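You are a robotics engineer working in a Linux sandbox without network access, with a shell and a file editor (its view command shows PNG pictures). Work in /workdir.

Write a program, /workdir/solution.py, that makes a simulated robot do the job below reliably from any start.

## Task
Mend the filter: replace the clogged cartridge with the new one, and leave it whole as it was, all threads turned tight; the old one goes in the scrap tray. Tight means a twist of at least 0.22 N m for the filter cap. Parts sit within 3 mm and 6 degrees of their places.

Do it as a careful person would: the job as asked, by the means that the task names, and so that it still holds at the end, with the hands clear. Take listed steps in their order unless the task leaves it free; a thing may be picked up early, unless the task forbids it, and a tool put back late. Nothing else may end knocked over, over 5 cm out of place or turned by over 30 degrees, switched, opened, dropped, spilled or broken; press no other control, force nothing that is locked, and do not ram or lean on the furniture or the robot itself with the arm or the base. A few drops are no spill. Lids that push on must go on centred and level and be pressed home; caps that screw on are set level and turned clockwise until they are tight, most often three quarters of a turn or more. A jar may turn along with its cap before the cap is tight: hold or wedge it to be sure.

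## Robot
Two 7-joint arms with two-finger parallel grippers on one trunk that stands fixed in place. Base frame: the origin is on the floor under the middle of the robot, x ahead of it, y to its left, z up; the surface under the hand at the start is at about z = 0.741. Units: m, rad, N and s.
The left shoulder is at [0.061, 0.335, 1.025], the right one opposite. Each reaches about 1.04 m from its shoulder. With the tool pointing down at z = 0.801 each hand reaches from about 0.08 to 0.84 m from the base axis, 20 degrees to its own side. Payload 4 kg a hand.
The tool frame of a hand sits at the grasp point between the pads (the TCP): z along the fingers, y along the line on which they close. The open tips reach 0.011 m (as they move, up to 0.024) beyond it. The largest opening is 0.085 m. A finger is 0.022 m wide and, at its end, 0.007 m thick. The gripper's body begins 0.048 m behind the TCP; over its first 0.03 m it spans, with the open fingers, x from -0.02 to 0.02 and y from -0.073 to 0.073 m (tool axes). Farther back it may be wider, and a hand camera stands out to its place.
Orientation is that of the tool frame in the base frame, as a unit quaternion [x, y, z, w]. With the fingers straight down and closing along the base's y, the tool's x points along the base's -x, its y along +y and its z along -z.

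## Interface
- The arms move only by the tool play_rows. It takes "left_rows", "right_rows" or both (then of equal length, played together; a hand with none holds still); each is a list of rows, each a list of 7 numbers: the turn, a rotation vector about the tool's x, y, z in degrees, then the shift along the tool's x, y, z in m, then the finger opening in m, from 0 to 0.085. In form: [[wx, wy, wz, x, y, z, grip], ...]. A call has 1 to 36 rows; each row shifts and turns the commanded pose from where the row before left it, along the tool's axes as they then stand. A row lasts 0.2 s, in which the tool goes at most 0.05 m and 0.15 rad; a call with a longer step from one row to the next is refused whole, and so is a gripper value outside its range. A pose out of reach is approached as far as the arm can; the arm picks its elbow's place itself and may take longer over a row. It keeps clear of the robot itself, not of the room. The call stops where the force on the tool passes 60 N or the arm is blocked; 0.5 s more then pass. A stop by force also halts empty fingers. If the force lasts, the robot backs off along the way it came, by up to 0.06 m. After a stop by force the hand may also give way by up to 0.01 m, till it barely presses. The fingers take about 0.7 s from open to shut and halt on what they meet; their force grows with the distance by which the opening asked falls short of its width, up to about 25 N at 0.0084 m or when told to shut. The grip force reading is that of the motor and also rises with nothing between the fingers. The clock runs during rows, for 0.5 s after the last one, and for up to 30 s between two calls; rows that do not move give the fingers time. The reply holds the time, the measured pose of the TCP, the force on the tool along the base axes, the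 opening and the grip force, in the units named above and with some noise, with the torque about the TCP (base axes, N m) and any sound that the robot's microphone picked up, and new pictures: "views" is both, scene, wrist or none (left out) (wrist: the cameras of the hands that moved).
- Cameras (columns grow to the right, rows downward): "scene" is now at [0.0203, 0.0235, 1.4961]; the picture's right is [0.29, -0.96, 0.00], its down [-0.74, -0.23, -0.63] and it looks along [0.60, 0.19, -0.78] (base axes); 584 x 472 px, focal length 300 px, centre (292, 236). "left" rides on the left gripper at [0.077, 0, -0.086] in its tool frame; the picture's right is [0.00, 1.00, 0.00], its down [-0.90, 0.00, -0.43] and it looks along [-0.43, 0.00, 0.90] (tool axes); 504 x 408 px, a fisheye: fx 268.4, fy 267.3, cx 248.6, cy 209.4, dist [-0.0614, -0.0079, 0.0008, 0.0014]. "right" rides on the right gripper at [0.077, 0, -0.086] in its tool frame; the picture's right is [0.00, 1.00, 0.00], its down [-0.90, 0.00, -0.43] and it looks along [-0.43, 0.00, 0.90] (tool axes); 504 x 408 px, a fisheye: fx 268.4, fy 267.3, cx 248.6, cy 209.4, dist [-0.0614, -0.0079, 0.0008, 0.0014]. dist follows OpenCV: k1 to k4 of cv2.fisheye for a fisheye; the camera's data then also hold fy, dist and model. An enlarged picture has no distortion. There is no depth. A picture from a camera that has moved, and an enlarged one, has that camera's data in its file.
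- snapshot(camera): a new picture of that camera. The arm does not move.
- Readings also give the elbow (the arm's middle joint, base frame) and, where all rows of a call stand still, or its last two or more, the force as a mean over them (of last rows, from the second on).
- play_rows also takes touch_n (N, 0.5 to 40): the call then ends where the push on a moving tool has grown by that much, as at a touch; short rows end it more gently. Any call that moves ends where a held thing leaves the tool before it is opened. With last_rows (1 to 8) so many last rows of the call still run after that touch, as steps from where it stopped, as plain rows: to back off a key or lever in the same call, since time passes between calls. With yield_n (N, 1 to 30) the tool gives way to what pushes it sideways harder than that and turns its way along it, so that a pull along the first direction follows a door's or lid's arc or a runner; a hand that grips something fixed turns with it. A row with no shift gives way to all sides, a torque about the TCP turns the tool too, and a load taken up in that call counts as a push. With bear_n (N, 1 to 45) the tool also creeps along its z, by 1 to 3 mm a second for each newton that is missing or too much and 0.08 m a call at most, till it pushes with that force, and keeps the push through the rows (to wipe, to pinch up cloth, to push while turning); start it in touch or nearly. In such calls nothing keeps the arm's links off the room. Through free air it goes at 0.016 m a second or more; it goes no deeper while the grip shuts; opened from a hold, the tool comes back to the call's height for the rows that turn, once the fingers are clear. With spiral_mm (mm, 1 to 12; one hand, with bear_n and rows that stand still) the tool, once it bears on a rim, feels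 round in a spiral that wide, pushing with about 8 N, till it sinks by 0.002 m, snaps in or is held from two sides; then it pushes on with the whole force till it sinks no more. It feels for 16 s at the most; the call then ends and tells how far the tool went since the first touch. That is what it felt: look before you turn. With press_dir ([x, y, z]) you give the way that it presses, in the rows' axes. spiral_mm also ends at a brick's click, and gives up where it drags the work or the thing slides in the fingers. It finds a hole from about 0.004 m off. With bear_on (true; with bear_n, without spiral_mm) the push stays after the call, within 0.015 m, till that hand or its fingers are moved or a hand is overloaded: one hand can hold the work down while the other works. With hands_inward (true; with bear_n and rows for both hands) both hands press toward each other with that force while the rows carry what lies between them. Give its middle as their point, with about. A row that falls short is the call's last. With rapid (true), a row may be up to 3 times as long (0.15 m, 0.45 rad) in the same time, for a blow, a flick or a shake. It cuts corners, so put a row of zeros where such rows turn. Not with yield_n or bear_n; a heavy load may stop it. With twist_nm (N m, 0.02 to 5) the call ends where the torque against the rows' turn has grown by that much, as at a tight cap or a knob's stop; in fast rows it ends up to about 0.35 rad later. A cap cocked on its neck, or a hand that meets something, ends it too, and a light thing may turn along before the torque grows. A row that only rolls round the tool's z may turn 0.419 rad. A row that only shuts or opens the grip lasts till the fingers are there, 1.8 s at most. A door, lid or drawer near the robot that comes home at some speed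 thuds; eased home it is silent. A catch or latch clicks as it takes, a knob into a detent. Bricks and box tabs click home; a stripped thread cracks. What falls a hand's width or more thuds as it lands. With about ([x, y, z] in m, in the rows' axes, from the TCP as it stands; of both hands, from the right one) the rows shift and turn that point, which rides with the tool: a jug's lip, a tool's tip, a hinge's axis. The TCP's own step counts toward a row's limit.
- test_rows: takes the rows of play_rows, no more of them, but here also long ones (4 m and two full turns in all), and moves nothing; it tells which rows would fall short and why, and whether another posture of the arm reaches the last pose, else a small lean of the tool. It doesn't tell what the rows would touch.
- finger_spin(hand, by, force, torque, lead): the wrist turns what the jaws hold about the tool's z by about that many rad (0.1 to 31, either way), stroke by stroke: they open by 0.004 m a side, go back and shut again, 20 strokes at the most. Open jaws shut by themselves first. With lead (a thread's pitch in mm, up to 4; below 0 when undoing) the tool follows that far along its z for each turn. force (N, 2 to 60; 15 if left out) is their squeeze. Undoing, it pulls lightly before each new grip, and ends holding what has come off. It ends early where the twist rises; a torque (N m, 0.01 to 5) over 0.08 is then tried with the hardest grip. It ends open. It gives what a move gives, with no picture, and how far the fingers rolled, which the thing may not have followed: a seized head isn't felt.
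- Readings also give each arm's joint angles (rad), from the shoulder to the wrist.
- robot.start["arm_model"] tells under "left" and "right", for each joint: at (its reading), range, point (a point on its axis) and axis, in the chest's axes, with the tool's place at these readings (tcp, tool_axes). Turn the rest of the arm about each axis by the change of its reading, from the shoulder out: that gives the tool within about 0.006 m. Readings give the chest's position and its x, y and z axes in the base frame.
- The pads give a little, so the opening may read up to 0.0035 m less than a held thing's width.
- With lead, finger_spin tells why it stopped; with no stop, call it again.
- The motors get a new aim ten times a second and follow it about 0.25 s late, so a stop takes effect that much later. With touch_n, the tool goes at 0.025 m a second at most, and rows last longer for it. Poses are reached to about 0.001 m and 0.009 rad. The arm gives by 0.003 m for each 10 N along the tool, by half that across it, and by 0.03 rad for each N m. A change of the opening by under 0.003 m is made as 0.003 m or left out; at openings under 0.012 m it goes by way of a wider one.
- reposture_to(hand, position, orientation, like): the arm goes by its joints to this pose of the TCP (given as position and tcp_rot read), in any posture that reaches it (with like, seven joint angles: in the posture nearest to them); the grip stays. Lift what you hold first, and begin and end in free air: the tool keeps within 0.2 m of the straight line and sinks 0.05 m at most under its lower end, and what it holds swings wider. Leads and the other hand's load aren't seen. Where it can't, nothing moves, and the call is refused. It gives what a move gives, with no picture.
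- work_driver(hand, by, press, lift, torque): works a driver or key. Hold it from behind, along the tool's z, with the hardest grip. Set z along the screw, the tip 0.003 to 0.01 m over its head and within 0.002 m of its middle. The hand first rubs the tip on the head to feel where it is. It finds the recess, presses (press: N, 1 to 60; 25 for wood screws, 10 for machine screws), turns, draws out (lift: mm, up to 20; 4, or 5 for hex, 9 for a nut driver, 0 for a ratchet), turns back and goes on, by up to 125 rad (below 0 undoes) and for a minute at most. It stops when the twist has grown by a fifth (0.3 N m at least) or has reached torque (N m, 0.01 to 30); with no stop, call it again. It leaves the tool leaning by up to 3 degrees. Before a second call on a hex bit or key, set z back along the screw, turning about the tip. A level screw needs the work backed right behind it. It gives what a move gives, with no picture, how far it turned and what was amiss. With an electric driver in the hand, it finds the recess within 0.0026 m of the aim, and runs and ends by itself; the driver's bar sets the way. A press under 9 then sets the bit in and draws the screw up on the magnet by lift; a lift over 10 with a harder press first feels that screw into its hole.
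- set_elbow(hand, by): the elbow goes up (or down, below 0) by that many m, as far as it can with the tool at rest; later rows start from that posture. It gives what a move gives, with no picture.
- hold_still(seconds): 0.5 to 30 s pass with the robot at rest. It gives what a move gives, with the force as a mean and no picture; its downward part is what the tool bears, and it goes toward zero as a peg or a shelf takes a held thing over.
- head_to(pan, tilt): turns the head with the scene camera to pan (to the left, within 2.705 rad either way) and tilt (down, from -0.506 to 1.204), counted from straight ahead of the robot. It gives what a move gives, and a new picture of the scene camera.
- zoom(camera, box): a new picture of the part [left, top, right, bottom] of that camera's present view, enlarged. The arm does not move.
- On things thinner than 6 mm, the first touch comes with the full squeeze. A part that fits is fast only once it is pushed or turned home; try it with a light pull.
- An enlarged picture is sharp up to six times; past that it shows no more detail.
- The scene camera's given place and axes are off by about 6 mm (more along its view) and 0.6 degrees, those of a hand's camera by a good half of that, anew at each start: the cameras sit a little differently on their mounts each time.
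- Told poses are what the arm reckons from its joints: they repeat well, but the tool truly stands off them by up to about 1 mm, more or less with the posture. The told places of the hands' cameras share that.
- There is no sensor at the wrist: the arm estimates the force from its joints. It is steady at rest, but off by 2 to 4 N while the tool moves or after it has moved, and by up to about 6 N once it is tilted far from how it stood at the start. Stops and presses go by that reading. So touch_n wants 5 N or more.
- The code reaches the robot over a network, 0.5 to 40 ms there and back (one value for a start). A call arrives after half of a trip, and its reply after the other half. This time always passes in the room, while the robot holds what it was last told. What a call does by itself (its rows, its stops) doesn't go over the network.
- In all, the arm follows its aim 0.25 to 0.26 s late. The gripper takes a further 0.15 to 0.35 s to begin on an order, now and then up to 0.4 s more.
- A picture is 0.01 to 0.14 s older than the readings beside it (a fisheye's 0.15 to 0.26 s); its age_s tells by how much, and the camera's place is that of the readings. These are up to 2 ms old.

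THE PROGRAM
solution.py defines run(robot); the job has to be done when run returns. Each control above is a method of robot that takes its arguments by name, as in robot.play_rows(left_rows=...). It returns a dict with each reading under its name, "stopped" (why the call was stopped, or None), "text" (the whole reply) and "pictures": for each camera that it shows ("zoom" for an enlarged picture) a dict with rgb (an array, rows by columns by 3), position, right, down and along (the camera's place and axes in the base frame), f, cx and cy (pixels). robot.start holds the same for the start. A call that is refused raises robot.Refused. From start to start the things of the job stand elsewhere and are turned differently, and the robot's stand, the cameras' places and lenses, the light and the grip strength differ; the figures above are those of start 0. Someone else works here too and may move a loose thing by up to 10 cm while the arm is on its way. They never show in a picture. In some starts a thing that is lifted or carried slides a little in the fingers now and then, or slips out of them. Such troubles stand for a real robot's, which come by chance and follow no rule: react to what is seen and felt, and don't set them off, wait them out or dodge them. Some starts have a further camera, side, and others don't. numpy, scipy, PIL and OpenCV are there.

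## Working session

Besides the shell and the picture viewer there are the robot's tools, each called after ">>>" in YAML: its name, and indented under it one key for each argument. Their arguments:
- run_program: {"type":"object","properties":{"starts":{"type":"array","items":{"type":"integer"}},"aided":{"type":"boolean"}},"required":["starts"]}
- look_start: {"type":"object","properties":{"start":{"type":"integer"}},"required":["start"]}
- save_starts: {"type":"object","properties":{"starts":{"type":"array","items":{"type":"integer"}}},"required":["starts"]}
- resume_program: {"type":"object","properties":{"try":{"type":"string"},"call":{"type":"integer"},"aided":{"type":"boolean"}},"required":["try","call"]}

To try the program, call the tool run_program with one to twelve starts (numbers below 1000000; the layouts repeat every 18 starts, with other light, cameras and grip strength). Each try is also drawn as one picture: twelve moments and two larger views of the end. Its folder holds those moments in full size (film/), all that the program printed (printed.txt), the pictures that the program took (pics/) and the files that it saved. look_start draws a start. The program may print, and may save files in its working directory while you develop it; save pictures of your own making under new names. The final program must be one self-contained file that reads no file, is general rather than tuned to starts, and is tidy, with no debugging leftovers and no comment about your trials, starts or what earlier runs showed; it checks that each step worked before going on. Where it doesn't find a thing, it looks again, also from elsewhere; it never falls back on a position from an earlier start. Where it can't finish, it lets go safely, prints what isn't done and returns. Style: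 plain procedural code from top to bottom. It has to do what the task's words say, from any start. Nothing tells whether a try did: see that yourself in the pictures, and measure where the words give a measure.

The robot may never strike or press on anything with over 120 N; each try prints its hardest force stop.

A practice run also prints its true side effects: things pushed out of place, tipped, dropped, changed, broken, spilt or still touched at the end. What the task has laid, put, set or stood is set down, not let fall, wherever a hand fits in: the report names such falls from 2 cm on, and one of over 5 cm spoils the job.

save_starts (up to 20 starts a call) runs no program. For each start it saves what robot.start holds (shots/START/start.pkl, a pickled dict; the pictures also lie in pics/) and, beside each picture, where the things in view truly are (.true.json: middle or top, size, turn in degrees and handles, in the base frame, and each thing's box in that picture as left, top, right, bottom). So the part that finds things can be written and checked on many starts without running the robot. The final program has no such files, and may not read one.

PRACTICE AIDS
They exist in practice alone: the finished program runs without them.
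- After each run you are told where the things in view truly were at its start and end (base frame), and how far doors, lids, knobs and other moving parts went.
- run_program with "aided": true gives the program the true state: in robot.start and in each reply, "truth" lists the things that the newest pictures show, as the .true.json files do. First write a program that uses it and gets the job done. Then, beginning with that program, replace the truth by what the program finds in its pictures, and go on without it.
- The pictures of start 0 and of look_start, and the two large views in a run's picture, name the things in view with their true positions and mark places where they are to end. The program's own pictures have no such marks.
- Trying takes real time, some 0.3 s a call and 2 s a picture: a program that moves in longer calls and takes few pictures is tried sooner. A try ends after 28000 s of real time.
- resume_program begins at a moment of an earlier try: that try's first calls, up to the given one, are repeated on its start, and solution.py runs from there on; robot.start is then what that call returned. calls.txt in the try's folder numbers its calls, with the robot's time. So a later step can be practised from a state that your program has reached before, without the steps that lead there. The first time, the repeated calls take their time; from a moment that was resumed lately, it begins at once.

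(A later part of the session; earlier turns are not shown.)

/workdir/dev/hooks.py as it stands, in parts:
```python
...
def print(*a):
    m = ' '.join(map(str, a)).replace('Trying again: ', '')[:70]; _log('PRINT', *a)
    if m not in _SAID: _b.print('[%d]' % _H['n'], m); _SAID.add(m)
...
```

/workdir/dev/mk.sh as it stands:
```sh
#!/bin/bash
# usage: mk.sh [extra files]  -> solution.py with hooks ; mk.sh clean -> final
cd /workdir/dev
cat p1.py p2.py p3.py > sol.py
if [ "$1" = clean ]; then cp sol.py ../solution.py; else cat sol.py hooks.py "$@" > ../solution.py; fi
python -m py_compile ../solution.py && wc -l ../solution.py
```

>>> run_program:
  starts: [2000,2001,2002,2003,2004,2005,2006,2007,2008,2009,2010,2011]

```text
start 2000: the program ran to its end; ended at 524 s after 298 calls; force stops 0; side effects: none; picture: runs/026_start2000/film.png
truly, at the start (base frame, m): new cartridge middle [0.416, 0.283, 0.787], turned 57.0 degrees; filter bowl middle [0.495, 0.106, 0.831], turned -80.0 degrees; filter cap middle [0.495, 0.106, 0.881], turned -80.0 degrees; clogged cartridge middle [0.495, 0.106, 0.827], turned -80.0 degrees; scrap tray top [0.511, -0.052, 0.753], turned -80.0 degrees; green coupling middle [0.499, 0.429, 0.757], turned -115.0 degrees; filter body middle [0.495, 0.106, 0.817], turned -80.0 degrees; orange coupling middle [0.592, 0.444, 0.757], turned -111.0 degrees; blue coupling middle [0.536, 0.496, 0.757], turned -83.0 degrees; scrap tray middle [0.511, -0.052, 0.764], turned -80.0 degrees; filter leaflet middle [0.72, 0.144, 0.882], turned -80.0 degrees; filter work board middle [0.554, 0.116, 0.745], turned -80.0 degrees; pink coupling middle [0.628, 0.511, 0.757], turned -83.0 degrees
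truly, at the end (base frame, m): new cartridge middle [0.495, 0.106, 0.827], turned 41.0 degrees; filter bowl middle [0.495, 0.106, 0.831], turned -81.0 degrees; filter cap middle [0.495, 0.106, 0.881], turned -180.0 degrees; clogged cartridge middle [0.513, -0.05, 0.791], turned -93.0 degrees; scrap tray top [0.511, -0.052, 0.753], turned -80.0 degrees; filter body middle [0.495, 0.106, 0.817], turned -80.0 degrees; scrap tray middle [0.511, -0.052, 0.764], turned -80.0 degrees; filter work board middle [0.554, 0.116, 0.745], turned -80.0 degrees; filter leaflet middle [0.72, 0.144, 0.882], turned -80.0 degrees
The filter is mended.

start 2001: the program ran to its end; ended at 507 s after 278 calls; force stops 0; side effects: none; picture: runs/026_start2001/film.png
truly, at the start (base frame, m): new cartridge middle [0.583, 0.283, 0.796], turned 156.0 degrees; filter bowl middle [0.524, 0.073, 0.84], turned -87.0 degrees; filter cap middle [0.524, 0.073, 0.89], turned -87.0 degrees; clogged cartridge middle [0.524, 0.073, 0.836], turned -87.0 degrees; scrap tray top [0.521, -0.086, 0.762], turned -87.0 degrees; scrap tray middle [0.521, -0.086, 0.773], turned -87.0 degrees; filter body middle [0.524, 0.073, 0.826], turned -87.0 degrees; filter work board middle [0.584, 0.076, 0.754], turned -87.0 degrees; green coupling middle [0.567, 0.393, 0.766], turned -122.0 degrees; filter leaflet middle [0.752, 0.084, 0.891], turned -87.0 degrees
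truly, at the end (base frame, m): new cartridge middle [0.524, 0.072, 0.836], turned 132.0 degrees; filter bowl middle [0.524, 0.072, 0.84], turned -86.0 degrees; filter cap middle [0.523, 0.073, 0.89], turned 174.0 degrees; clogged cartridge middle [0.524, -0.085, 0.8], turned -100.0 degrees; scrap tray top [0.521, -0.086, 0.762], turned -87.0 degrees; filter body middle [0.523, 0.073, 0.826], turned -87.0 degrees; scrap tray middle [0.521, -0.086, 0.773], turned -87.0 degrees; filter work board middle [0.584, 0.076, 0.754], turned -87.0 degrees; filter leaflet middle [0.752, 0.084, 0.891], turned -87.0 degrees
The filter is mended.

start 2002: the program ran to its end; ended at 566 s after 371 calls; force stops 0; side effects: none; picture: runs/026_start2002/film.png
truly, at the start (base frame, m): new cartridge middle [0.66, -0.117, 0.779], turned 79.0 degrees; filter bowl middle [0.557, -0.153, 0.823], turned -105.0 degrees; filter cap middle [0.557, -0.153, 0.873], turned -105.0 degrees; clogged cartridge middle [0.557, -0.153, 0.819], turned -105.0 degrees; scrap tray top [0.508, -0.303, 0.745], turned -105.0 degrees; scrap tray middle [0.508, -0.303, 0.756], turned -105.0 degrees; filter body middle [0.557, -0.153, 0.809], turned -105.0 degrees
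truly, at the end (base frame, m): new cartridge middle [0.557, -0.152, 0.819], turned 78.0 degrees; filter bowl middle [0.556, -0.153, 0.823], turned -105.0 degrees; filter cap middle [0.556, -0.153, 0.873], turned 152.0 degrees; clogged cartridge middle [0.51, -0.303, 0.783], turned -120.0 degrees; scrap tray top [0.507, -0.303, 0.745], turned -105.0 degrees; scrap tray middle [0.507, -0.303, 0.756], turned -105.0 degrees; filter body middle [0.556, -0.153, 0.809], turned -105.0 degrees; filter work board middle [0.615, -0.168, 0.737], turned -105.0 degrees; filter leaflet middle [0.778, -0.21, 0.874], turned -105.0 degrees
The filter is mended.

start 2003: the program ran to its end; ended at 538 s after 285 calls; force stops 0; side effects: none; picture: runs/026_start2003/film.png
truly, at the start (base frame, m): new cartridge middle [0.51, 0.076, 0.792], turned -150.0 degrees; filter bowl middle [0.514, -0.112, 0.836], turned -96.0 degrees; filter cap middle [0.514, -0.112, 0.886], turned -96.0 degrees; clogged cartridge middle [0.514, -0.112, 0.832], turned -96.0 degrees; scrap tray top [0.487, -0.268, 0.758], turned -96.0 degrees; filter body middle [0.514, -0.112, 0.822], turned -96.0 degrees; green coupling middle [0.605, 0.197, 0.762], turned -131.0 degrees; scrap tray middle [0.487, -0.268, 0.769], turned -96.0 degrees; filter work board middle [0.573, -0.119, 0.75], turned -96.0 degrees; orange coupling middle [0.699, 0.187, 0.762], turned -126.0 degrees; blue coupling middle [0.658, 0.252, 0.762], turned -98.0 degrees; filter leaflet middle [0.741, -0.136, 0.887], turned -96.0 degrees
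truly, at the end (base frame, m): new cartridge middle [0.514, -0.112, 0.832], turned -168.0 degrees; filter bowl middle [0.513, -0.112, 0.836], turned -97.0 degrees; filter cap middle [0.514, -0.112, 0.886], turned -19.0 degrees; clogged cartridge middle [0.488, -0.268, 0.796], turned -113.0 degrees; scrap tray top [0.487, -0.268, 0.758], turned -96.0 degrees; scrap tray middle [0.487, -0.268, 0.769], turned -96.0 degrees; filter body middle [0.514, -0.112, 0.822], turned -96.0 degrees; filter work board middle [0.573, -0.119, 0.75], turned -96.0 degrees; filter leaflet middle [0.741, -0.136, 0.887], turned -96.0 degrees; green tube middle [0.628, 0.409, 0.758]
The filter is mended.

start 2004: the program ran to its end; ended at 543 s after 292 calls; force stops 0; side effects: none; picture: runs/026_start2004/film.png
truly, at the start (base frame, m): new cartridge middle [0.732, 0.158, 0.784], turned 126.0 degrees; filter bowl middle [0.673, -0.006, 0.828], turned -101.0 degrees; filter cap middle [0.673, -0.006, 0.878], turned -101.0 degrees; clogged cartridge middle [0.673, -0.006, 0.824], turned -101.0 degrees; scrap tray top [0.633, -0.159, 0.75], turned -101.0 degrees; scrap tray middle [0.633, -0.159, 0.761], turned -101.0 degrees; filter body middle [0.673, -0.006, 0.814], turned -101.0 degrees
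truly, at the end (base frame, m): new cartridge middle [0.673, -0.005, 0.824], turned 111.0 degrees; filter bowl middle [0.673, -0.005, 0.828], turned -102.0 degrees; filter cap middle [0.673, -0.006, 0.878], turned -20.0 degrees; clogged cartridge middle [0.636, -0.159, 0.788], turned -114.0 degrees; scrap tray top [0.633, -0.159, 0.75], turned -101.0 degrees; filter body middle [0.673, -0.006, 0.814], turned -101.0 degrees
The filter is mended.

start 2005: the program ran to its end; ended at 509 s after 292 calls; force stops 0; side effects: none; picture: runs/026_start2005/film.png
truly, at the start (base frame, m): new cartridge middle [0.496, 0.206, 0.783], turned -19.0 degrees; filter bowl middle [0.502, -0.016, 0.827], turned -100.0 degrees; filter cap middle [0.502, -0.016, 0.877], turned -100.0 degrees; clogged cartridge middle [0.502, -0.016, 0.823], turned -100.0 degrees; scrap tray top [0.466, -0.17, 0.749], turned -100.0 degrees; scrap tray middle [0.466, -0.17, 0.76], turned -100.0 degrees; filter body middle [0.502, -0.016, 0.813], turned -100.0 degrees; filter leaflet middle [0.728, -0.055, 0.878], turned -100.0 degrees; filter work board middle [0.561, -0.026, 0.741], turned -100.0 degrees
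truly, at the end (base frame, m): new cartridge middle [0.502, -0.016, 0.823], turned -41.0 degrees; filter bowl middle [0.502, -0.016, 0.827], turned -99.0 degrees; filter cap middle [0.502, -0.016, 0.877], turned 162.0 degrees; clogged cartridge middle [0.467, -0.169, 0.787], turned -112.0 degrees; scrap tray top [0.466, -0.17, 0.749], turned -100.0 degrees; filter body middle [0.502, -0.016, 0.813], turned -100.0 degrees; scrap tray middle [0.466, -0.17, 0.76], turned -100.0 degrees; filter work board middle [0.561, -0.026, 0.741], turned -100.0 degrees
The filter is mended.

start 2006: the program ran to its end; ended at 552 s after 311 calls; force stops 0; side effects: none; picture: runs/026_start2006/film.png
truly, at the start (base frame, m): new cartridge middle [0.479, 0.139, 0.786], turned -103.0 degrees; filter bowl middle [0.434, -0.049, 0.83], turned -88.0 degrees; filter cap middle [0.434, -0.049, 0.88], turned -88.0 degrees; clogged cartridge middle [0.434, -0.049, 0.826], turned -88.0 degrees; scrap tray top [0.431, -0.207, 0.752], turned -88.0 degrees; green coupling middle [0.48, 0.271, 0.756], turned -122.0 degrees; scrap tray middle [0.431, -0.207, 0.763], turned -88.0 degrees; orange coupling middle [0.574, 0.275, 0.756], turned -118.0 degrees; filter body middle [0.434, -0.049, 0.815], turned -88.0 degrees; blue coupling middle [0.525, 0.333, 0.756], turned -90.0 degrees; filter leaflet middle [0.663, -0.039, 0.881], turned -88.0 degrees; filter work board middle [0.494, -0.046, 0.743], turned -88.0 degrees; pink coupling middle [0.619, 0.337, 0.756], turned -90.0 degrees
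truly, at the end (base frame, m): new cartridge middle [0.434, -0.048, 0.826], turned -34.0 degrees; filter bowl middle [0.433, -0.048, 0.83], turned -87.0 degrees; filter cap middle [0.434, -0.049, 0.88], turned 171.0 degrees; clogged cartridge middle [0.431, -0.207, 0.79], turned -107.0 degrees; scrap tray top [0.431, -0.207, 0.752], turned -88.0 degrees; scrap tray middle [0.431, -0.207, 0.763], turned -88.0 degrees; filter body middle [0.434, -0.049, 0.815], turned -88.0 degrees; filter leaflet middle [0.663, -0.039, 0.881], turned -88.0 degrees; green tube middle [0.472, 0.483, 0.751]; filter work board middle [0.494, -0.046, 0.743], turned -88.0 degrees; blue coupling middle [0.525, 0.333, 0.756], turned -90.0 degrees; orange tube middle [0.566, 0.487, 0.751]; green coupling middle [0.463, 0.696, 0.756], turned -86.0 degrees; green coupling middle [0.48, 0.271, 0.756], turned -122.0 degrees
The filter is mended.

start 2007: the program ran to its end; ended at 512 s after 277 calls; force stops 0; side effects: none; picture: runs/026_start2007/film.png
truly, at the start (base frame, m): new cartridge middle [0.726, 0.171, 0.778], turned 66.0 degrees; filter bowl middle [0.64, 0.019, 0.822], turned -95.0 degrees; filter cap middle [0.64, 0.019, 0.872], turned -95.0 degrees; clogged cartridge middle [0.64, 0.019, 0.818], turned -95.0 degrees; scrap tray top [0.616, -0.138, 0.744], turned -95.0 degrees; scrap tray middle [0.616, -0.138, 0.755], turned -95.0 degrees; filter body middle [0.64, 0.019, 0.807], turned -95.0 degrees
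truly, at the end (base frame, m): new cartridge middle [0.641, 0.019, 0.818], turned 50.0 degrees; filter bowl middle [0.64, 0.02, 0.822], turned -94.0 degrees; filter cap middle [0.64, 0.019, 0.872], turned 163.0 degrees; clogged cartridge middle [0.617, -0.137, 0.782], turned -107.0 degrees; scrap tray top [0.616, -0.138, 0.744], turned -95.0 degrees; filter body middle [0.64, 0.019, 0.807], turned -95.0 degrees; scrap tray middle [0.616, -0.138, 0.755], turned -95.0 degrees
The filter is mended.

start 2008: the program ran to its end; ended at 508 s after 277 calls; force stops 0; side effects: none; picture: runs/026_start2008/film.png
truly, at the start (base frame, m): new cartridge middle [0.511, 0.247, 0.787], turned -76.0 degrees; filter bowl middle [0.469, 0.068, 0.831], turned -86.0 degrees; filter cap middle [0.469, 0.068, 0.881], turned -86.0 degrees; clogged cartridge middle [0.469, 0.068, 0.827], turned -86.0 degrees; scrap tray top [0.471, -0.09, 0.753], turned -86.0 degrees; green coupling middle [0.504, 0.389, 0.757], turned -120.0 degrees; orange coupling middle [0.598, 0.396, 0.757], turned -116.0 degrees; blue coupling middle [0.546, 0.453, 0.757], turned -88.0 degrees; filter body middle [0.469, 0.068, 0.817], turned -86.0 degrees; scrap tray middle [0.471, -0.09, 0.764], turned -86.0 degrees; pink coupling middle [0.64, 0.46, 0.757], turned -88.0 degrees; filter work board middle [0.529, 0.073, 0.745], turned -86.0 degrees; filter leaflet middle [0.697, 0.085, 0.882], turned -86.0 degrees; green tube middle [0.488, 0.601, 0.753]; inlet block middle [0.76, 0.446, 0.788], turned -86.0 degrees; orange tube middle [0.582, 0.608, 0.753]
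truly, at the end (base frame, m): new cartridge middle [0.469, 0.069, 0.827], turned -99.0 degrees; filter bowl middle [0.468, 0.069, 0.831], turned -89.0 degrees; filter cap middle [0.468, 0.07, 0.881], turned 174.0 degrees; clogged cartridge middle [0.473, -0.09, 0.791], turned -95.0 degrees; scrap tray top [0.47, -0.09, 0.753], turned -86.0 degrees; filter body middle [0.468, 0.07, 0.817], turned -86.0 degrees; scrap tray middle [0.47, -0.09, 0.764], turned -86.0 degrees; filter work board middle [0.528, 0.073, 0.745], turned -86.0 degrees; filter leaflet middle [0.697, 0.086, 0.882], turned -86.0 degrees
The filter is mended.

start 2009: the program ran to its end; ended at 509 s after 278 calls; force stops 0; side effects: none; picture: runs/026_start2009/film.png
truly, at the start (base frame, m): new cartridge middle [0.401, 0.164, 0.782], turned 159.0 degrees; filter bowl middle [0.496, 0.0, 0.826], turned -91.0 degrees; filter cap middle [0.496, 0.0, 0.876], turned -91.0 degrees; clogged cartridge middle [0.496, 0.0, 0.822], turned -91.0 degrees; scrap tray top [0.482, -0.158, 0.748], turned -91.0 degrees; scrap tray middle [0.482, -0.158, 0.759], turned -91.0 degrees; filter body middle [0.496, 0.0, 0.811], turned -91.0 degrees; filter leaflet middle [0.725, -0.006, 0.877], turned -91.0 degrees; filter work board middle [0.556, -0.002, 0.739], turned -91.0 degrees; green coupling middle [0.563, 0.316, 0.752], turned -126.0 degrees
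truly, at the end (base frame, m): new cartridge middle [0.495, 0.001, 0.822], turned 147.0 degrees; filter bowl middle [0.496, 0.001, 0.826], turned -93.0 degrees; filter cap middle [0.496, 0.0, 0.876], turned 171.0 degrees; clogged cartridge middle [0.484, -0.158, 0.786], turned -103.0 degrees; scrap tray top [0.482, -0.158, 0.748], turned -91.0 degrees; filter body middle [0.496, 0.0, 0.811], turned -92.0 degrees; scrap tray middle [0.482, -0.158, 0.759], turned -91.0 degrees; filter work board middle [0.556, -0.002, 0.739], turned -91.0 degrees
The filter is mended.

start 2010: the program ran to its end; ended at 506 s after 278 calls; force stops 0; side effects: none; picture: runs/026_start2010/film.png
truly, at the start (base frame, m): new cartridge middle [0.507, 0.174, 0.783], turned -135.0 degrees; filter bowl middle [0.598, -0.008, 0.827], turned -84.0 degrees; filter cap middle [0.598, -0.008, 0.876], turned -84.0 degrees; clogged cartridge middle [0.598, -0.008, 0.823], turned -84.0 degrees; scrap tray top [0.606, -0.166, 0.749], turned -84.0 degrees; filter body middle [0.598, -0.008, 0.812], turned -84.0 degrees; green coupling middle [0.622, 0.314, 0.753], turned -118.0 degrees; filter work board middle [0.658, -0.001, 0.74], turned -84.0 degrees; scrap tray middle [0.606, -0.166, 0.76], turned -84.0 degrees; blue coupling middle [0.662, 0.379, 0.753], turned -86.0 degrees
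truly, at the end (base frame, m): new cartridge middle [0.598, -0.007, 0.823], turned -148.0 degrees; filter bowl middle [0.598, -0.007, 0.827], turned -84.0 degrees; filter cap middle [0.598, -0.007, 0.876], turned 176.0 degrees; clogged cartridge middle [0.608, -0.166, 0.787], turned -88.0 degrees; scrap tray top [0.606, -0.166, 0.749], turned -84.0 degrees; filter body middle [0.598, -0.007, 0.812], turned -84.0 degrees; filter work board middle [0.658, -0.001, 0.74], turned -84.0 degrees
The filter is mended.

start 2011: the program ran to its end; ended at 509 s after 278 calls; force stops 0; side effects: none; picture: runs/026_start2011/film.png
truly, at the start (base frame, m): new cartridge middle [0.524, 0.124, 0.787], turned -112.0 degrees; filter bowl middle [0.642, -0.002, 0.831], turned -86.0 degrees; filter cap middle [0.642, -0.002, 0.881], turned -86.0 degrees; clogged cartridge middle [0.642, -0.002, 0.827], turned -86.0 degrees; scrap tray top [0.642, -0.161, 0.753], turned -86.0 degrees
truly, at the end (base frame, m): new cartridge middle [0.643, -0.001, 0.827], turned -116.0 degrees; filter bowl middle [0.643, -0.002, 0.831], turned -86.0 degrees; filter cap middle [0.642, -0.002, 0.881], turned 159.0 degrees; clogged cartridge middle [0.644, -0.161, 0.791], turned -96.0 degrees; scrap tray top [0.642, -0.161, 0.753], turned -86.0 degrees; filter body middle [0.642, -0.002, 0.817], turned -86.0 degrees
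The filter is mended.
```

```bash
cd /workdir/runs/026_start2002; ls; wc calls.txt; head -c 600 calls.txt; echo; sed -n 215,371p calls.txt | cut -c1-110 | awk '{k=$0; sub(/^[^a-z]*/,"",k)} {print}' | tail -n 40
```

```text
calls.txt
film
film.png
pics
printed.txt
solution.py
 371 1484 7906 calls.txt
1 3.5 s play_rows
2 6.0 s play_rows
3 7.2 s head_to
4 7.2 s zoom
5 15.9 s reposture_to
6 18.5 s play_rows
7 19.4 s play_rows
8 19.4 s zoom
9 20.5 s play_rows
10 21.4 s play_rows
11 21.4 s zoom
12 24.7 s play_rows
13 25.6 s play_rows
14 25.7 s zoom
15 28.8 s play_rows
16 29.7 s play_rows
17 29.7 s zoom
18 32.8 s play_rows
19 33.7 s play_rows
20 33.8 s zoom
21 34.5 s play_rows
22 36.2 s play_rows
23 37.9 s play_rows
24 38.6 s play_rows
25 39.3 s play_rows
26 40.0 s play_rows
27 41.3 s play_rows
28 44.0 s play_rows
29 44.9 s play_rows
30 46.4 s play_rows
31 47.3 s play_rows
32 48.8 s play_rows
33
332 509.3 s play_rows
333 510.0 s play_rows
334 510.7 s play_rows
335 511.4 s play_rows
336 512.1 s play_rows
337 512.8 s play_rows
338 513.5 s play_rows
339 514.2 s play_rows
340 514.9 s play_rows
341 515.6 s play_rows
342 516.4 s play_rows
343 517.7 s play_rows
344 520.6 s play_rows
345 521.3 s play_rows
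346 523.3 s play_rows
347 531.0 s play_rows
348 532.8 s play_rows
349 536.3 s play_rows
350 537.0 s play_rows
351 538.8 s play_rows
352 541.2 s play_rows
353 542.0 s play_rows
354 542.7 s play_rows
355 544.0 s play_rows
356 544.9 s play_rows
357 546.6 s play_rows
358 548.3 s play_rows
359 549.0 s play_rows
360 549.8 s play_rows
361 550.5 s play_rows
362 551.7 s play_rows
363 554.0 s play_rows
364 555.1 s play_rows
365 556.0 s play_rows
366 556.0 s zoom
367 557.4 s play_rows
368 558.5 s play_rows
369 559.5 s play_rows
370 561.1 s play_rows
371 566.3 s reposture_to
```

View /workdir/runs/026_start2002/film.png

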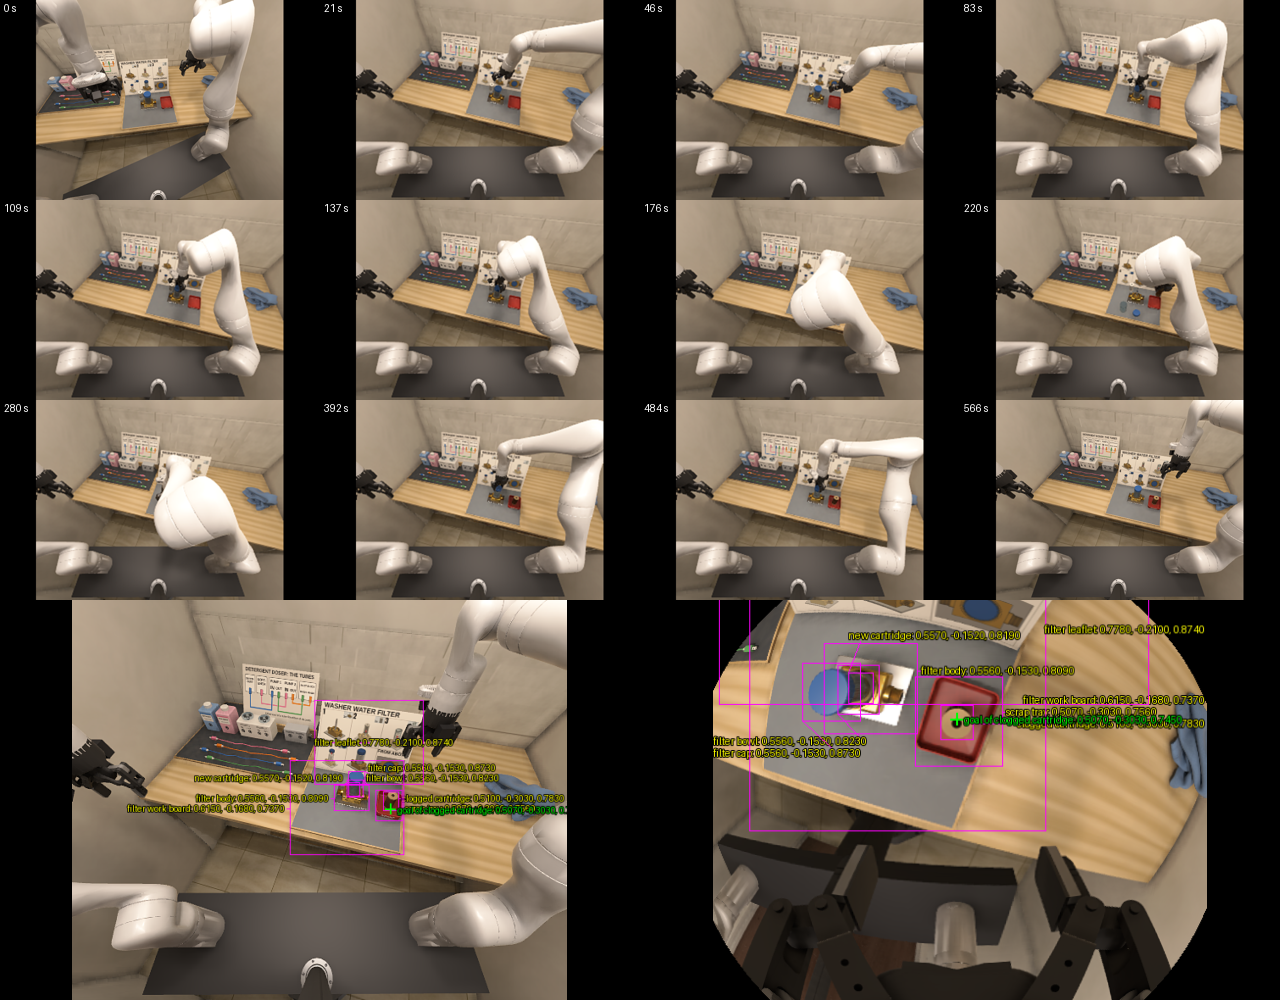

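```bash
cd /workdir/dev && cp ../solution.py final_v1.py && ./mk.sh && cat sc2.py seg.sh
```

```text
1187 ../solution.py
import sys,glob,re
for r in sorted(glob.glob('/workdir/runs/%s*'%sys.argv[1])):
    on=False;prev=None;k=0;w=0
    for l in open(r+'/log.txt'):
        l=l.strip()
        if l.startswith('> screw_on'): k=0
        if l.startswith('> feels_tight'): on=True; out=[]; first=prev
        if l.startswith('#'):
            prev=round(float(re.search(r'Tz ([-\d.]+)',l)[1])*100); w2=float(re.search(r' w ([\d.]+)',l)[1]); k+= w>0.07 and w2<0.06; w=w2
            if on: out.append(prev)
        if l.startswith('< feels_tight'):
            on=False; print(r.split('/')[-1].replace('start',''),'k%d'%k,first,':',' '.join(','.join(map(str,out[i:i+1])) for i in range(0,len(out),1)),l.split()[3][0])
#!/bin/bash
# seg.sh run from to [width]
awk -v a=$2 -v b=$3 '{ if (match($0,/#[0-9]+ t/)) n=substr($0,RSTART+1,RLENGTH-3)+0; if (n>=a && n<=b) print }' /workdir/runs/$1/log.txt | grep -E "#|lower =|TRUE|< choose|< fit|< guess|PRINT|DROP" | sed -E 's/^ *//; s/(< choose = \([^)]*\)).*/\1/' | cut -c1-${4:-130}
```

>>> run_program:
  starts: [2002,2000,2005]
  aided: true

```text
start 2002: the program ran to its end; ended at 640 s after 399 calls; force stops 0; side effects: none; picture: runs/027_start2002/film.png
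truly, at the start (base frame, m): new cartridge middle [0.66, -0.117, 0.779], turned 79.0 degrees; filter bowl middle [0.557, -0.153, 0.823], turned -105.0 degrees; filter cap middle [0.557, -0.153, 0.873], turned -105.0 degrees; clogged cartridge middle [0.557, -0.153, 0.819], turned -105.0 degrees; scrap tray top [0.508, -0.303, 0.745], turned -105.0 degrees; scrap tray middle [0.508, -0.303, 0.756], turned -105.0 degrees; filter body middle [0.557, -0.153, 0.809], turned -105.0 degrees
truly, at the end (base frame, m): new cartridge middle [0.556, -0.153, 0.819], turned 79.0 degrees; filter bowl middle [0.556, -0.152, 0.823], turned -105.0 degrees; filter cap middle [0.556, -0.153, 0.873], turned -136.0 degrees; clogged cartridge middle [0.506, -0.303, 0.783], turned -121.0 degrees; scrap tray top [0.507, -0.303, 0.745], turned -105.0 degrees; scrap tray middle [0.507, -0.303, 0.756], turned -105.0 degrees; filter body middle [0.556, -0.153, 0.809], turned -105.0 degrees; filter work board middle [0.615, -0.168, 0.737], turned -105.0 degrees; filter leaflet middle [0.778, -0.21, 0.874], turned -105.0 degrees
[232] the cap is tight but not home
[397] The filter is mended.
calls 399 time 639.6 hand right cpu 11

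start 2000: the program ran to its end; ended at 503 s after 277 calls; force stops 0; side effects: none; picture: runs/027_start2000/film.png
truly, at the start (base frame, m): new cartridge middle [0.416, 0.283, 0.787], turned 57.0 degrees; filter bowl middle [0.495, 0.106, 0.831], turned -80.0 degrees; filter cap middle [0.495, 0.106, 0.881], turned -80.0 degrees; clogged cartridge middle [0.495, 0.106, 0.827], turned -80.0 degrees; scrap tray top [0.511, -0.052, 0.753], turned -80.0 degrees; green coupling middle [0.499, 0.429, 0.757], turned -115.0 degrees; filter body middle [0.495, 0.106, 0.817], turned -80.0 degrees; orange coupling middle [0.592, 0.444, 0.757], turned -111.0 degrees; blue coupling middle [0.536, 0.496, 0.757], turned -83.0 degrees; scrap tray middle [0.511, -0.052, 0.764], turned -80.0 degrees; filter leaflet middle [0.72, 0.144, 0.882], turned -80.0 degrees; filter work board middle [0.554, 0.116, 0.745], turned -80.0 degrees; pink coupling middle [0.628, 0.511, 0.757], turned -83.0 degrees
truly, at the end (base frame, m): new cartridge middle [0.495, 0.105, 0.827], turned 37.0 degrees; filter bowl middle [0.494, 0.105, 0.831], turned -82.0 degrees; filter cap middle [0.494, 0.105, 0.881], turned 179.0 degrees; clogged cartridge middle [0.514, -0.051, 0.791], turned -93.0 degrees; scrap tray top [0.511, -0.052, 0.753], turned -80.0 degrees; filter body middle [0.494, 0.105, 0.817], turned -81.0 degrees; scrap tray middle [0.511, -0.052, 0.764], turned -80.0 degrees; filter work board middle [0.554, 0.116, 0.745], turned -80.0 degrees; filter leaflet middle [0.72, 0.144, 0.882], turned -80.0 degrees
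[275] The filter is mended.
calls 277 time 503.4 hand left cpu 10

start 2005: the program ran to its end; ended at 510 s after 291 calls; force stops 0; side effects: none; picture: runs/027_start2005/film.png
truly, at the start (base frame, m): new cartridge middle [0.496, 0.206, 0.783], turned -19.0 degrees; filter bowl middle [0.502, -0.016, 0.827], turned -100.0 degrees; filter cap middle [0.502, -0.016, 0.877], turned -100.0 degrees; clogged cartridge middle [0.502, -0.016, 0.823], turned -100.0 degrees; scrap tray top [0.466, -0.17, 0.749], turned -100.0 degrees; scrap tray middle [0.466, -0.17, 0.76], turned -100.0 degrees; filter body middle [0.502, -0.016, 0.813], turned -100.0 degrees; filter leaflet middle [0.728, -0.055, 0.878], turned -100.0 degrees; filter work board middle [0.561, -0.026, 0.741], turned -100.0 degrees
truly, at the end (base frame, m): new cartridge middle [0.502, -0.017, 0.823], turned -42.0 degrees; filter bowl middle [0.502, -0.017, 0.827], turned -100.0 degrees; filter cap middle [0.502, -0.016, 0.877], turned 161.0 degrees; clogged cartridge middle [0.468, -0.169, 0.787], turned -112.0 degrees; scrap tray top [0.466, -0.17, 0.749], turned -100.0 degrees; filter body middle [0.502, -0.016, 0.813], turned -100.0 degrees; scrap tray middle [0.466, -0.17, 0.76], turned -100.0 degrees; filter work board middle [0.561, -0.026, 0.741], turned -100.0 degrees
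[289] The filter is mended.
calls 291 time 510.1 hand left cpu 10
```

```bash
cd /workdir/dev && python sc2.py 027; awk '/> screw_on/{on=1} /> keep_scr/{on=0} on' /workdir/runs/027_start2002/log.txt | awk '/> feels_tight/{f=1} /< feels_tight/{f=0} !f' | grep -E "#|PRINT|TRUE|< (feels|touch|lifts)" | grep -v "w 0.07" | sed -E 's/^ *//' | cut -c1-120 | head -100
```

```text
027_2000 k9 -38 : 51 67 T
027_2002 k1 35 : 38 28 32 34 30 31 36 T
027_2002 k1 23 : 21 28 25 29 28 19 22 15 25 33 29 28 36 32 F
027_2002 k6 30 : 31 29 27 28 16 9 8 12 11 11 13 8 10 11 F
027_2002 k7 27 : 29 33 32 29 25 30 31 24 27 18 15 14 22 24 F
027_2002 k9 -15 : 37 43 47 T
027_2005 k5 24 : 31 24 22 16 17 19 16 11 11 13 13 16 11 7 F
027_2005 k9 -17 : 62 59 T
#217 t346.6 [0.5566, -0.1528, 0.8887] F [0.7, 0.2, 0.4] Tz 0.16 w 0.0577  
#218 t348.2 [0.5566, -0.1527, 0.8886] F [1.4, 1.5, 0.5] Tz 0.35 w 0.0577 STOP 
< feels_tight = True
#228 t358.0 [0.5566, -0.1534, 0.9193] F [1.6, 0.0, -0.5] Tz 0.19 w 0.0  
#229 t359.3 [0.5565, -0.153, 0.9154] F [1.3, 1.0, 1.8] Tz 0.28 w 0.0 STOP 
#230 t360.0 [0.5567, -0.153, 0.9153] F [1.0, 0.8, 4.5] Tz 0.28 w 0.0  
#231 t360.7 [0.5567, -0.153, 0.9154] F [2.0, 0.9, 1.2] Tz 0.31 w 0.0  
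#232 t361.4 [0.5562, -0.1532, 0.9238] F [0.5, -1.8, 0.1] Tz 0.07 w 0.0  
< touch_cap = 0.8919
PRINT Trying again: the cap is tight but not home
#233 t363.5 [0.5563, -0.1532, 0.9238] F [0.6, -1.8, 0.2] Tz 0.08 w 0.0  
#234 t364.6 [0.5563, -0.1532, 0.9238] F [0.6, -1.8, 0.1] Tz 0.07 w 0.012  
#235 t365.5 [0.5561, -0.1534, 0.9522] F [1.4, 0.6, -1.0] Tz -0.06 w 0.012  
#236 t370.6 [0.4556, -0.1894, 1.0751] F [1.3, 0.3, -0.6] Tz 0.04 w 0.012  
#237 t372.1 [0.5566, -0.1518, 0.952] F [1.2, -0.3, 0.7] Tz 0.07 w 0.0848  
#238 t372.8 [0.5553, -0.1526, 0.9418] F [0.2, 0.5, -0.1] Tz 0.05 w 0.0848  
TRUE cap[0.557, -0.153, 0.879] t0 y130
#239 t373.7 [0.5553, -0.1527, 0.9418] F [1.5, 1.1, 0.5] Tz 0.05 w 0.0848  
#241 t374.6 [0.5551, -0.1526, 0.9524] F [3.6, -1.0, 0.4] Tz 0.0 w 0.0848  
#242 t375.3 [0.556, -0.153, 0.9509] F [1.5, 1.0, 0.5] Tz -0.02 w 0.0848  
#243 t376.0 [0.5564, -0.1524, 0.942] F [0.8, 0.6, 0.8] Tz 0.17 w 0.0848  
#244 t376.9 [0.5563, -0.1523, 0.942] F [0.8, 0.6, 0.8] Tz 0.18 w 0.0848  
#251 t386.6 [0.5563, -0.1523, 0.8889] F [3.4, -1.1, 0.7] Tz 0.31 w 0.0577  
#252 t391.1 [0.5562, -0.153, 0.8894] F [3.7, 1.2, -1.4] Tz 0.07 w 0.0577  
#253 t391.8 [0.5555, -0.1525, 0.893] F [2.5, 0.3, 1.3] Tz 0.01 w 0.0577  
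#254 t393.1 [0.5556, -0.1522, 0.8998] F [1.6, -0.1, -1.4] Tz -0.11 w 0.0577  
< lifts_off = True
#255 t394.0 [0.5555, -0.1526, 0.9244] F [1.4, -1.1, 0.1] Tz -0.02 w 0.0577  
#257 t397.1 [0.407, -0.1413, 0.8913] F [2.8, -1.8, -0.5] Tz 0.15 w 0.0577  
#258 t398.6 [0.4067, -0.1407, 0.8002] F [0.2, 1.2, -1.1] Tz 0.21 w 0.0577  
#259 t402.0 [0.4063, -0.142, 0.764] F [3.2, 0.8, 1.0] Tz 0.3 w 0.0577 STOP 
#260 t402.7 [0.4063, -0.142, 0.764] F [2.6, 0.2, 5.5] Tz 0.32 w 0.0577  
#261 t403.4 [0.4062, -0.1421, 0.764] F [3.0, 0.9, 0.4] Tz 0.32 w 0.0577  
#264 t409.1 [0.5562, -0.1534, 0.9511] F [-2.4, 0.6, -0.8] Tz -0.05 w 0.0853  
#265 t410.1 [0.5558, -0.1519, 0.9221] F [0.6, -1.5, 1.1] Tz 0.2 w 0.0853  
TRUE cap[0.407, -0.141, 0.754] t0 y-130 body[0.556, -0.153, 0.809] t0 y-104
#266 t411.0 [0.5558, -0.1519, 0.9221] F [0.1, -1.6, 0.9] Tz 0.21 w 0.0853  
#268 t412.0 [0.556, -0.1521, 0.9522] F [1.4, -0.7, -0.4] Tz 0.07 w 0.0853  
#269 t413.3 [0.4059, -0.1421, 0.9517] F [1.0, 0.8, -0.1] Tz -0.04 w 0.0853  
#270 t415.2 [0.4054, -0.1426, 0.8167] F [1.8, -0.9, -0.1] Tz 0.34 w 0.0853  
#271 t416.1 [0.4053, -0.1426, 0.8167] F [1.4, 0.0, -0.7] Tz 0.29 w 0.0853  
#278 t426.9 [0.4043, -0.1418, 0.7687] F [-0.1, -0.4, 3.6] Tz 0.3 w 0.0577  
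#279 t429.3 [0.4048, -0.1417, 0.8909] F [1.4, 0.9, -2.2] Tz 0.1 w 0.0577  
#281 t431.6 [0.5543, -0.1539, 0.9405] F [-0.6, -0.7, -1.7] Tz 0.0 w 0.0577  
#282 t435.7 [0.554, -0.1536, 0.8935] F [1.5, -0.6, 0.4] Tz 0.2 w 0.0577 STOP 
#283 t436.4 [0.554, -0.1536, 0.8935] F [0.2, -2.5, 4.1] Tz 0.21 w 0.0577  
#284 t437.1 [0.554, -0.1536, 0.8935] F [1.3, -3.0, 0.8] Tz 0.22 w 0.0577  
#287 t441.2 [0.5565, -0.1526, 0.952] F [-2.2, -0.2, 0.3] Tz 0.07 w 0.0853  
#288 t441.9 [0.5567, -0.1524, 0.9415] F [1.1, 0.2, -0.3] Tz 0.23 w 0.0853  
TRUE cap[0.557, -0.153, 0.879] t0 y-125 body[0.557, -0.153, 0.809] t0 y-104
#289 t442.8 [0.5567, -0.1524, 0.9418] F [1.1, 0.1, -0.3] Tz 0.24 w 0.0853  
#296 t453.3 [0.5568, -0.1525, 0.8897] F [-0.4, -1.5, 1.9] Tz 0.22 w 0.0577  
#297 t454.7 [0.5568, -0.1526, 0.8896] F [-1.5, -0.7, 1.6] Tz 0.23 w 0.0577 STOP 
< feels_tight = False
#315 t471.0 [0.5565, -0.1527, 0.8894] F [2.3, 0.8, -0.1] Tz 0.07 w 0.0577  
#316 t480.7 [0.5565, -0.1528, 0.8884] F [2.5, -1.1, 1.3] Tz 0.05 w 0.0577  
#320 t487.9 [0.5564, -0.1519, 0.8885] F [1.8, 0.3, -0.1] Tz 0.15 w 0.058  
#321 t496.4 [0.5567, -0.1533, 0.8876] F [2.5, -2.1, 1.6] Tz 0.13 w 0.058  
#325 t503.9 [0.5564, -0.1526, 0.8887] F [-0.5, 1.4, -1.2] Tz 0.13 w 0.0577  
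#326 t512.4 [0.5564, -0.1526, 0.8879] F [0.7, 0.5, 0.3] Tz 0.2 w 0.0577  
#330 t519.9 [0.5565, -0.1531, 0.8885] F [1.2, -0.2, -0.6] Tz 0.15 w 0.058  
#331 t529.5 [0.5565, -0.1522, 0.8875] F [1.0, 3.5, -0.1] Tz 0.24 w 0.058  
#335 t536.9 [0.5563, -0.1518, 0.8884] F [5.1, 1.5, 0.7] Tz 0.16 w 0.0577  
#336 t542.3 [0.5573, -0.1527, 0.888] F [1.3, -0.8, 0.5] Tz 0.3 w 0.0577 STOP 
< feels_tight = False
#354 t559.0 [0.5562, -0.1525, 0.8892] F [1.3, -0.9, -0.1] Tz 0.07 w 0.0577  
#355 t569.0 [0.5567, -0.153, 0.8884] F [2.1, -0.1, 1.5] Tz 0.27 w 0.0577 STOP 
< feels_tight = False
#373 t586.9 [0.5563, -0.1521, 0.8888] F [2.6, 0.2, 0.8] Tz 0.18 w 0.0572  
#374 t595.4 [0.5564, -0.1528, 0.8881] F [0.2, -1.6, 1.4] Tz 0.2 w 0.0572  
#378 t603.0 [0.5562, -0.1528, 0.8893] F [-0.6, -0.2, 2.9] Tz -0.01 w 0.0572  
#379 t613.6 [0.5563, -0.1524, 0.8887] F [0.4, 2.1, 0.0] Tz -0.15 w 0.0572 STOP 
< feels_tight = True
#385 t619.8 [0.5565, -0.1532, 0.9195] F [1.5, -0.5, 0.0] Tz 0.02 w 0.0  
#386 t621.5 [0.5566, -0.1526, 0.9096] F [-0.9, 0.1, 0.3] Tz 0.24 w 0.0 STOP 
#387 t622.3 [0.5567, -0.1525, 0.9095] F [-1.2, -0.3, 3.0] Tz 0.23 w 0.0  
#388 t623.0 [0.5566, -0.1526, 0.9096] F [-0.4, 0.3, -0.3] Tz 0.24 w 0.0  
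#389 t623.7 [0.5566, -0.153, 0.9178] F [0.8, 1.6, 0.2] Tz 0.04 w 0.0  
< touch_cap = 0.8861
```

```bash
cd /workdir/dev && cat > sc3.py <<'E'
import sys,glob,re
for p in sys.argv[1:]:
  for r in sorted(glob.glob('/workdir/runs/%s*'%p)):
    on=False;prev=None;k=0;w=0;after=None;res=[]
    try: L=open(r+'/log.txt').readlines()
    except: continue
    for l in L:
        l=l.strip()
        if l.startswith('> screw_on'): k=0
        if l.startswith('> feels_tight'): on=True; out=[]; first=prev
        if l.startswith('#'):
            prev=round(float(re.search(r'Tz ([-\d.]+)',l)[1])*100); w2=float(re.search(r' w ([\d.]+)',l)[1])
            if after: res.append('%s k%d %s>%d'%(after,k,','.join(map(str,out[-3:])),prev)); after=None
            k+= w>0.07 and w2<0.06; w=w2
            if on: out.append(prev)
        if l.startswith('< feels_tight'):
            on=False; after=l.split()[3][0]
    print(r.split('/')[-1].replace('start',''),' | '.join(res))
E
python sc3.py 017 020 021 022 025 027
```

```text
017_0 F k4 -9,-9,-9>-11 | F k8 -1,-2,-4>-3 | T k10 75,38,68>-8
017_15 F k6 16,11,11>14 | T k9 60,64,55>22
017_16 T k1 26,27,26>25 | F k2 12,12,12>10 | F k3 19,19,18>18 | F k7 4,6,6>-13 | T k9 65,55,59>19
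017_17 T k9 68,72,55>2
017_2 T k9 30,38,25>-13
017_25 F k3 -3,-3,-3>-5 | F k4 -4,-4,-4>-7 | T k10 59,42,26>-21
017_3 F k7 -2,-6,-7>-11 | T k9 75,71,59>-12
017_4 T k9 73,72,83>2
017_43 F k1 -6,-7,-6>-8 | F k5 -6,-6,-6>-8 | F k6 -18,-19,-18>-22 | T k11 68,68,58>-16
017_61 T k9 45,49,51>4
017_8 T k9 71,49,65>11
017_9 T k9 47,74,70>5
020_100 T k9 21,44,68>1
020_101 T k9 12,49,56>-1
020_102 T k9 49,65>-2
020_103 T k9 43,57>-17
020_104 T k9 48,75>7
020_105 T k9 63,86>0
020_106 
020_107 T k9 28,42,59>-8
020_108 T k9 57,95>4
020_109 F k1 17,26,28>25 | T k9 28,61>-14
020_110 T k9 50,81>9
020_111 T k9 53,78>4
021_112 T k9 55,62>-9
021_113 T k9 36,60>11
021_114 
021_115 
021_116 T k9 34,35,34>-1
021_117 T k9 46,50>4
021_118 T k9 54,53>-5
021_120 T k9 52,65>-4
021_124 F k1 9,8,12>4 | F k2 25,21,14>15 | F k3 18,19,18>9 | F k4 1,9,9>4 | F k6 9,4,14>10 | F k7 21,18,17>15 | F k9 -2,-1,5>3 | T k11 26,39,50>4
021_129 T k9 45,70>8
022_111 T k9 49,55>-1
022_114 T k9 46,99>-1
022_117 T k9 62,75>-10
022_120 T k9 59,64>10
022_130 T k9 57,61>0
022_131 T k9 51,72>26
022_132 T k9 62,87>8
022_133 F k1 30,32,35>32 | F k4 -2,11,15>12 | T k10 32,48,63>12
022_134 T k9 42,58>-6
022_135 T k9 21,43,54>-7
022_137 T k9 38,68>-10
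022_139 T k9 46,57>-6
025_135 F k1 19,15,14>12 | T k8 46,54>-8
025_140 T k9 54,55>20
025_141 F k2 16,-4,4>2 | T k8 63,62>-4
025_142 T k9 41,56>12
025_143 T k9 48,63>-5
025_144 T k9 52,75>6
025_145 T k9 44,55>3
025_146 T k9 46,54>-7
025_147 T k9 40,52>26
025_148 T k9 50,52>8
025_149 T k9 45,41,77>-13
025_150 T k9 10,84>-16
027_2000 T k9 51,67>-7
027_2002 T k1 30,31,36>33 | F k1 28,36,32>28 | F k6 8,10,11>8 | F k7 14,22,24>21 | T k9 37,43,47>2
027_2005 F k5 16,11,7>7 | T k9 62,59>12
```

```bash
cd /workdir/dev && cat > sc4.py <<'E'
import sys,glob,re,numpy as np
D=[];B=[];G=[]
for p in sys.argv[1:]:
  for r in sorted(glob.glob('/workdir/runs/%s*'%p)):
    on=False;rows=[]
    try: L=open(r+'/log.txt').readlines()
    except: continue
    for l in L:
        l=l.strip()
        if l.startswith('> screw_on'): on=True
        if l.startswith('> touch_cap') or l.startswith('PRINT'): on=False
        if on and l.startswith('#'):
            rows.append((float(re.search(r'Tz ([-\d.]+)',l)[1]),float(re.search(r' w ([\d.]+)',l)[1]),'STOP' in l))
    for i in range(3,len(rows)):
        if rows[i][1]>0.07 and rows[i-1][1]<0.06 and rows[i-2][1]<0.06 and rows[i-3][1]>0.07 and not rows[i-1][2]:
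            D.append(rows[i-1][0]-rows[i][0]); B.append(rows[i][0]); G.append(rows[i-2][0]-rows[i-3][0])
for n,x in (('drop',D),('bias',B),('grip',G)): print(n,len(x),np.round(np.percentile(x,[0,1,10,50,90,99,100]),2))
E
python sc4.py 020 021 022 025 027; python sc2.py 021_116; grep -A22 "> screw_on" /workdir/runs/021_start116/log.txt | head -0; awk '/> screw_on/{on=1} /> keep_scr/{on=0} on' /workdir/runs/021_start116/log.txt | grep "#" | tail -32 | sed -E 's/^ *//' | cut -c1-100
```

```text
drop 353 [-0.21 -0.17 -0.07  0.01  0.11  0.24  0.27]
bias 353 [-0.32 -0.24 -0.13  0.01  0.15  0.22  0.29]
grip 353 [-0.24 -0.15 -0.06  0.    0.07  0.13  0.17]
#401 t588.6 [0.4348, -0.0497, 0.9005] F [1.5, 2.1, 1.0] Tz -0.13 w 0.0741  
#402 t589.3 [0.4345, -0.0491, 0.9013] F [1.0, 2.2, 1.1] Tz -0.13 w 0.0741  
#403 t591.3 [0.4344, -0.0488, 0.9018] F [0.8, 3.9, 3.4] Tz -0.08 w 0.0581  
#404 t599.0 [0.4348, -0.0499, 0.9011] F [2.2, 3.3, 2.1] Tz -0.02 w 0.0581  
#405 t600.6 [0.4345, -0.0495, 0.9007] F [0.8, 2.6, 1.0] Tz -0.08 w 0.0741  
#406 t604.0 [0.4344, -0.0491, 0.9007] F [0.1, 3.5, 1.1] Tz -0.12 w 0.0741  
#407 t604.7 [0.4351, -0.0496, 0.9015] F [0.2, 3.0, 1.7] Tz -0.11 w 0.0741  
#408 t606.7 [0.4348, -0.0497, 0.9013] F [-0.1, 3.2, 2.7] Tz -0.11 w 0.0581  
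#409 t614.4 [0.4346, -0.0493, 0.9006] F [-3.6, 3.8, 0.7] Tz -0.09 w 0.0581  
#410 t615.9 [0.4352, -0.0496, 0.9003] F [-0.8, 2.4, 1.4] Tz -0.22 w 0.0741  
#411 t619.4 [0.4353, -0.0497, 0.9001] F [-1.6, 1.1, -0.2] Tz -0.09 w 0.0741  
#412 t620.1 [0.4347, -0.0499, 0.902] F [0.4, 2.5, 0.7] Tz -0.22 w 0.0741  
#413 t621.9 [0.4349, -0.0498, 0.9023] F [0.7, 2.2, 0.7] Tz -0.23 w 0.0581  
#414 t629.6 [0.4347, -0.0489, 0.9016] F [0.2, 5.9, 2.8] Tz -0.13 w 0.0581  
#415 t631.1 [0.435, -0.05, 0.9011] F [0.7, 1.4, 0.4] Tz -0.15 w 0.0741  
#416 t634.6 [0.4351, -0.0497, 0.9015] F [0.3, 2.4, 0.7] Tz -0.12 w 0.0741  
#417 t635.3 [0.4351, -0.0497, 0.9012] F [0.2, 2.4, 0.8] Tz -0.12 w 0.0741  
#418 t637.3 [0.435, -0.0497, 0.9014] F [0.5, 2.4, 0.9] Tz -0.14 w 0.0581  
#419 t638.6 [0.4349, -0.0496, 0.9013] F [-0.6, 2.5, 2.0] Tz -0.55 w 0.0581 STOP 
#420 t639.3 [0.4349, -0.0496, 0.9013] F [0.7, 2.0, 1.9] Tz 0.37 w 0.0581  
#421 t640.0 [0.4348, -0.0491, 0.9013] F [0.1, 3.4, 1.1] Tz 0.36 w 0.0581  
#422 t640.7 [0.4347, -0.0489, 0.9013] F [1.0, 5.8, 0.0] Tz 0.4 w 0.0581  
#423 t641.5 [0.4349, -0.0495, 0.9013] F [2.5, 4.9, 0.6] Tz 0.34 w 0.0575  
#424 t642.2 [0.4349, -0.0496, 0.9013] F [2.4, 3.3, 1.5] Tz 0.35 w 0.0575  
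#425 t642.9 [0.4349, -0.0495, 0.9014] F [1.8, 3.4, 1.7] Tz 0.34 w 0.0575  
#426 t644.2 [0.4349, -0.0496, 0.9014] F [1.2, 3.0, 1.3] Tz -0.01 w 0.0741  
#427 t645.1 [0.4348, -0.0497, 0.9324] F [-0.3, 2.7, 1.5] Tz -0.23 w 0.0741  
#428 t647.0 [0.4348, -0.0496, 0.932] F [-0.1, 2.7, 1.9] Tz -0.1 w 0.0  
#429 t648.7 [0.435, -0.0497, 0.9223] F [-1.6, 2.6, 2.1] Tz 0.04 w 0.0 STOP 
#430 t649.4 [0.4349, -0.0496, 0.9223] F [-1.6, 1.9, 5.5] Tz 0.04 w 0.0  
#431 t650.1 [0.4349, -0.0497, 0.9224] F [-1.4, 2.5, 1.9] Tz 0.04 w 0.0  
#432 t650.9 [0.4345, -0.0501, 0.9307] F [-0.8, 2.6, 0.3] Tz -0.22 w 0.0  
```

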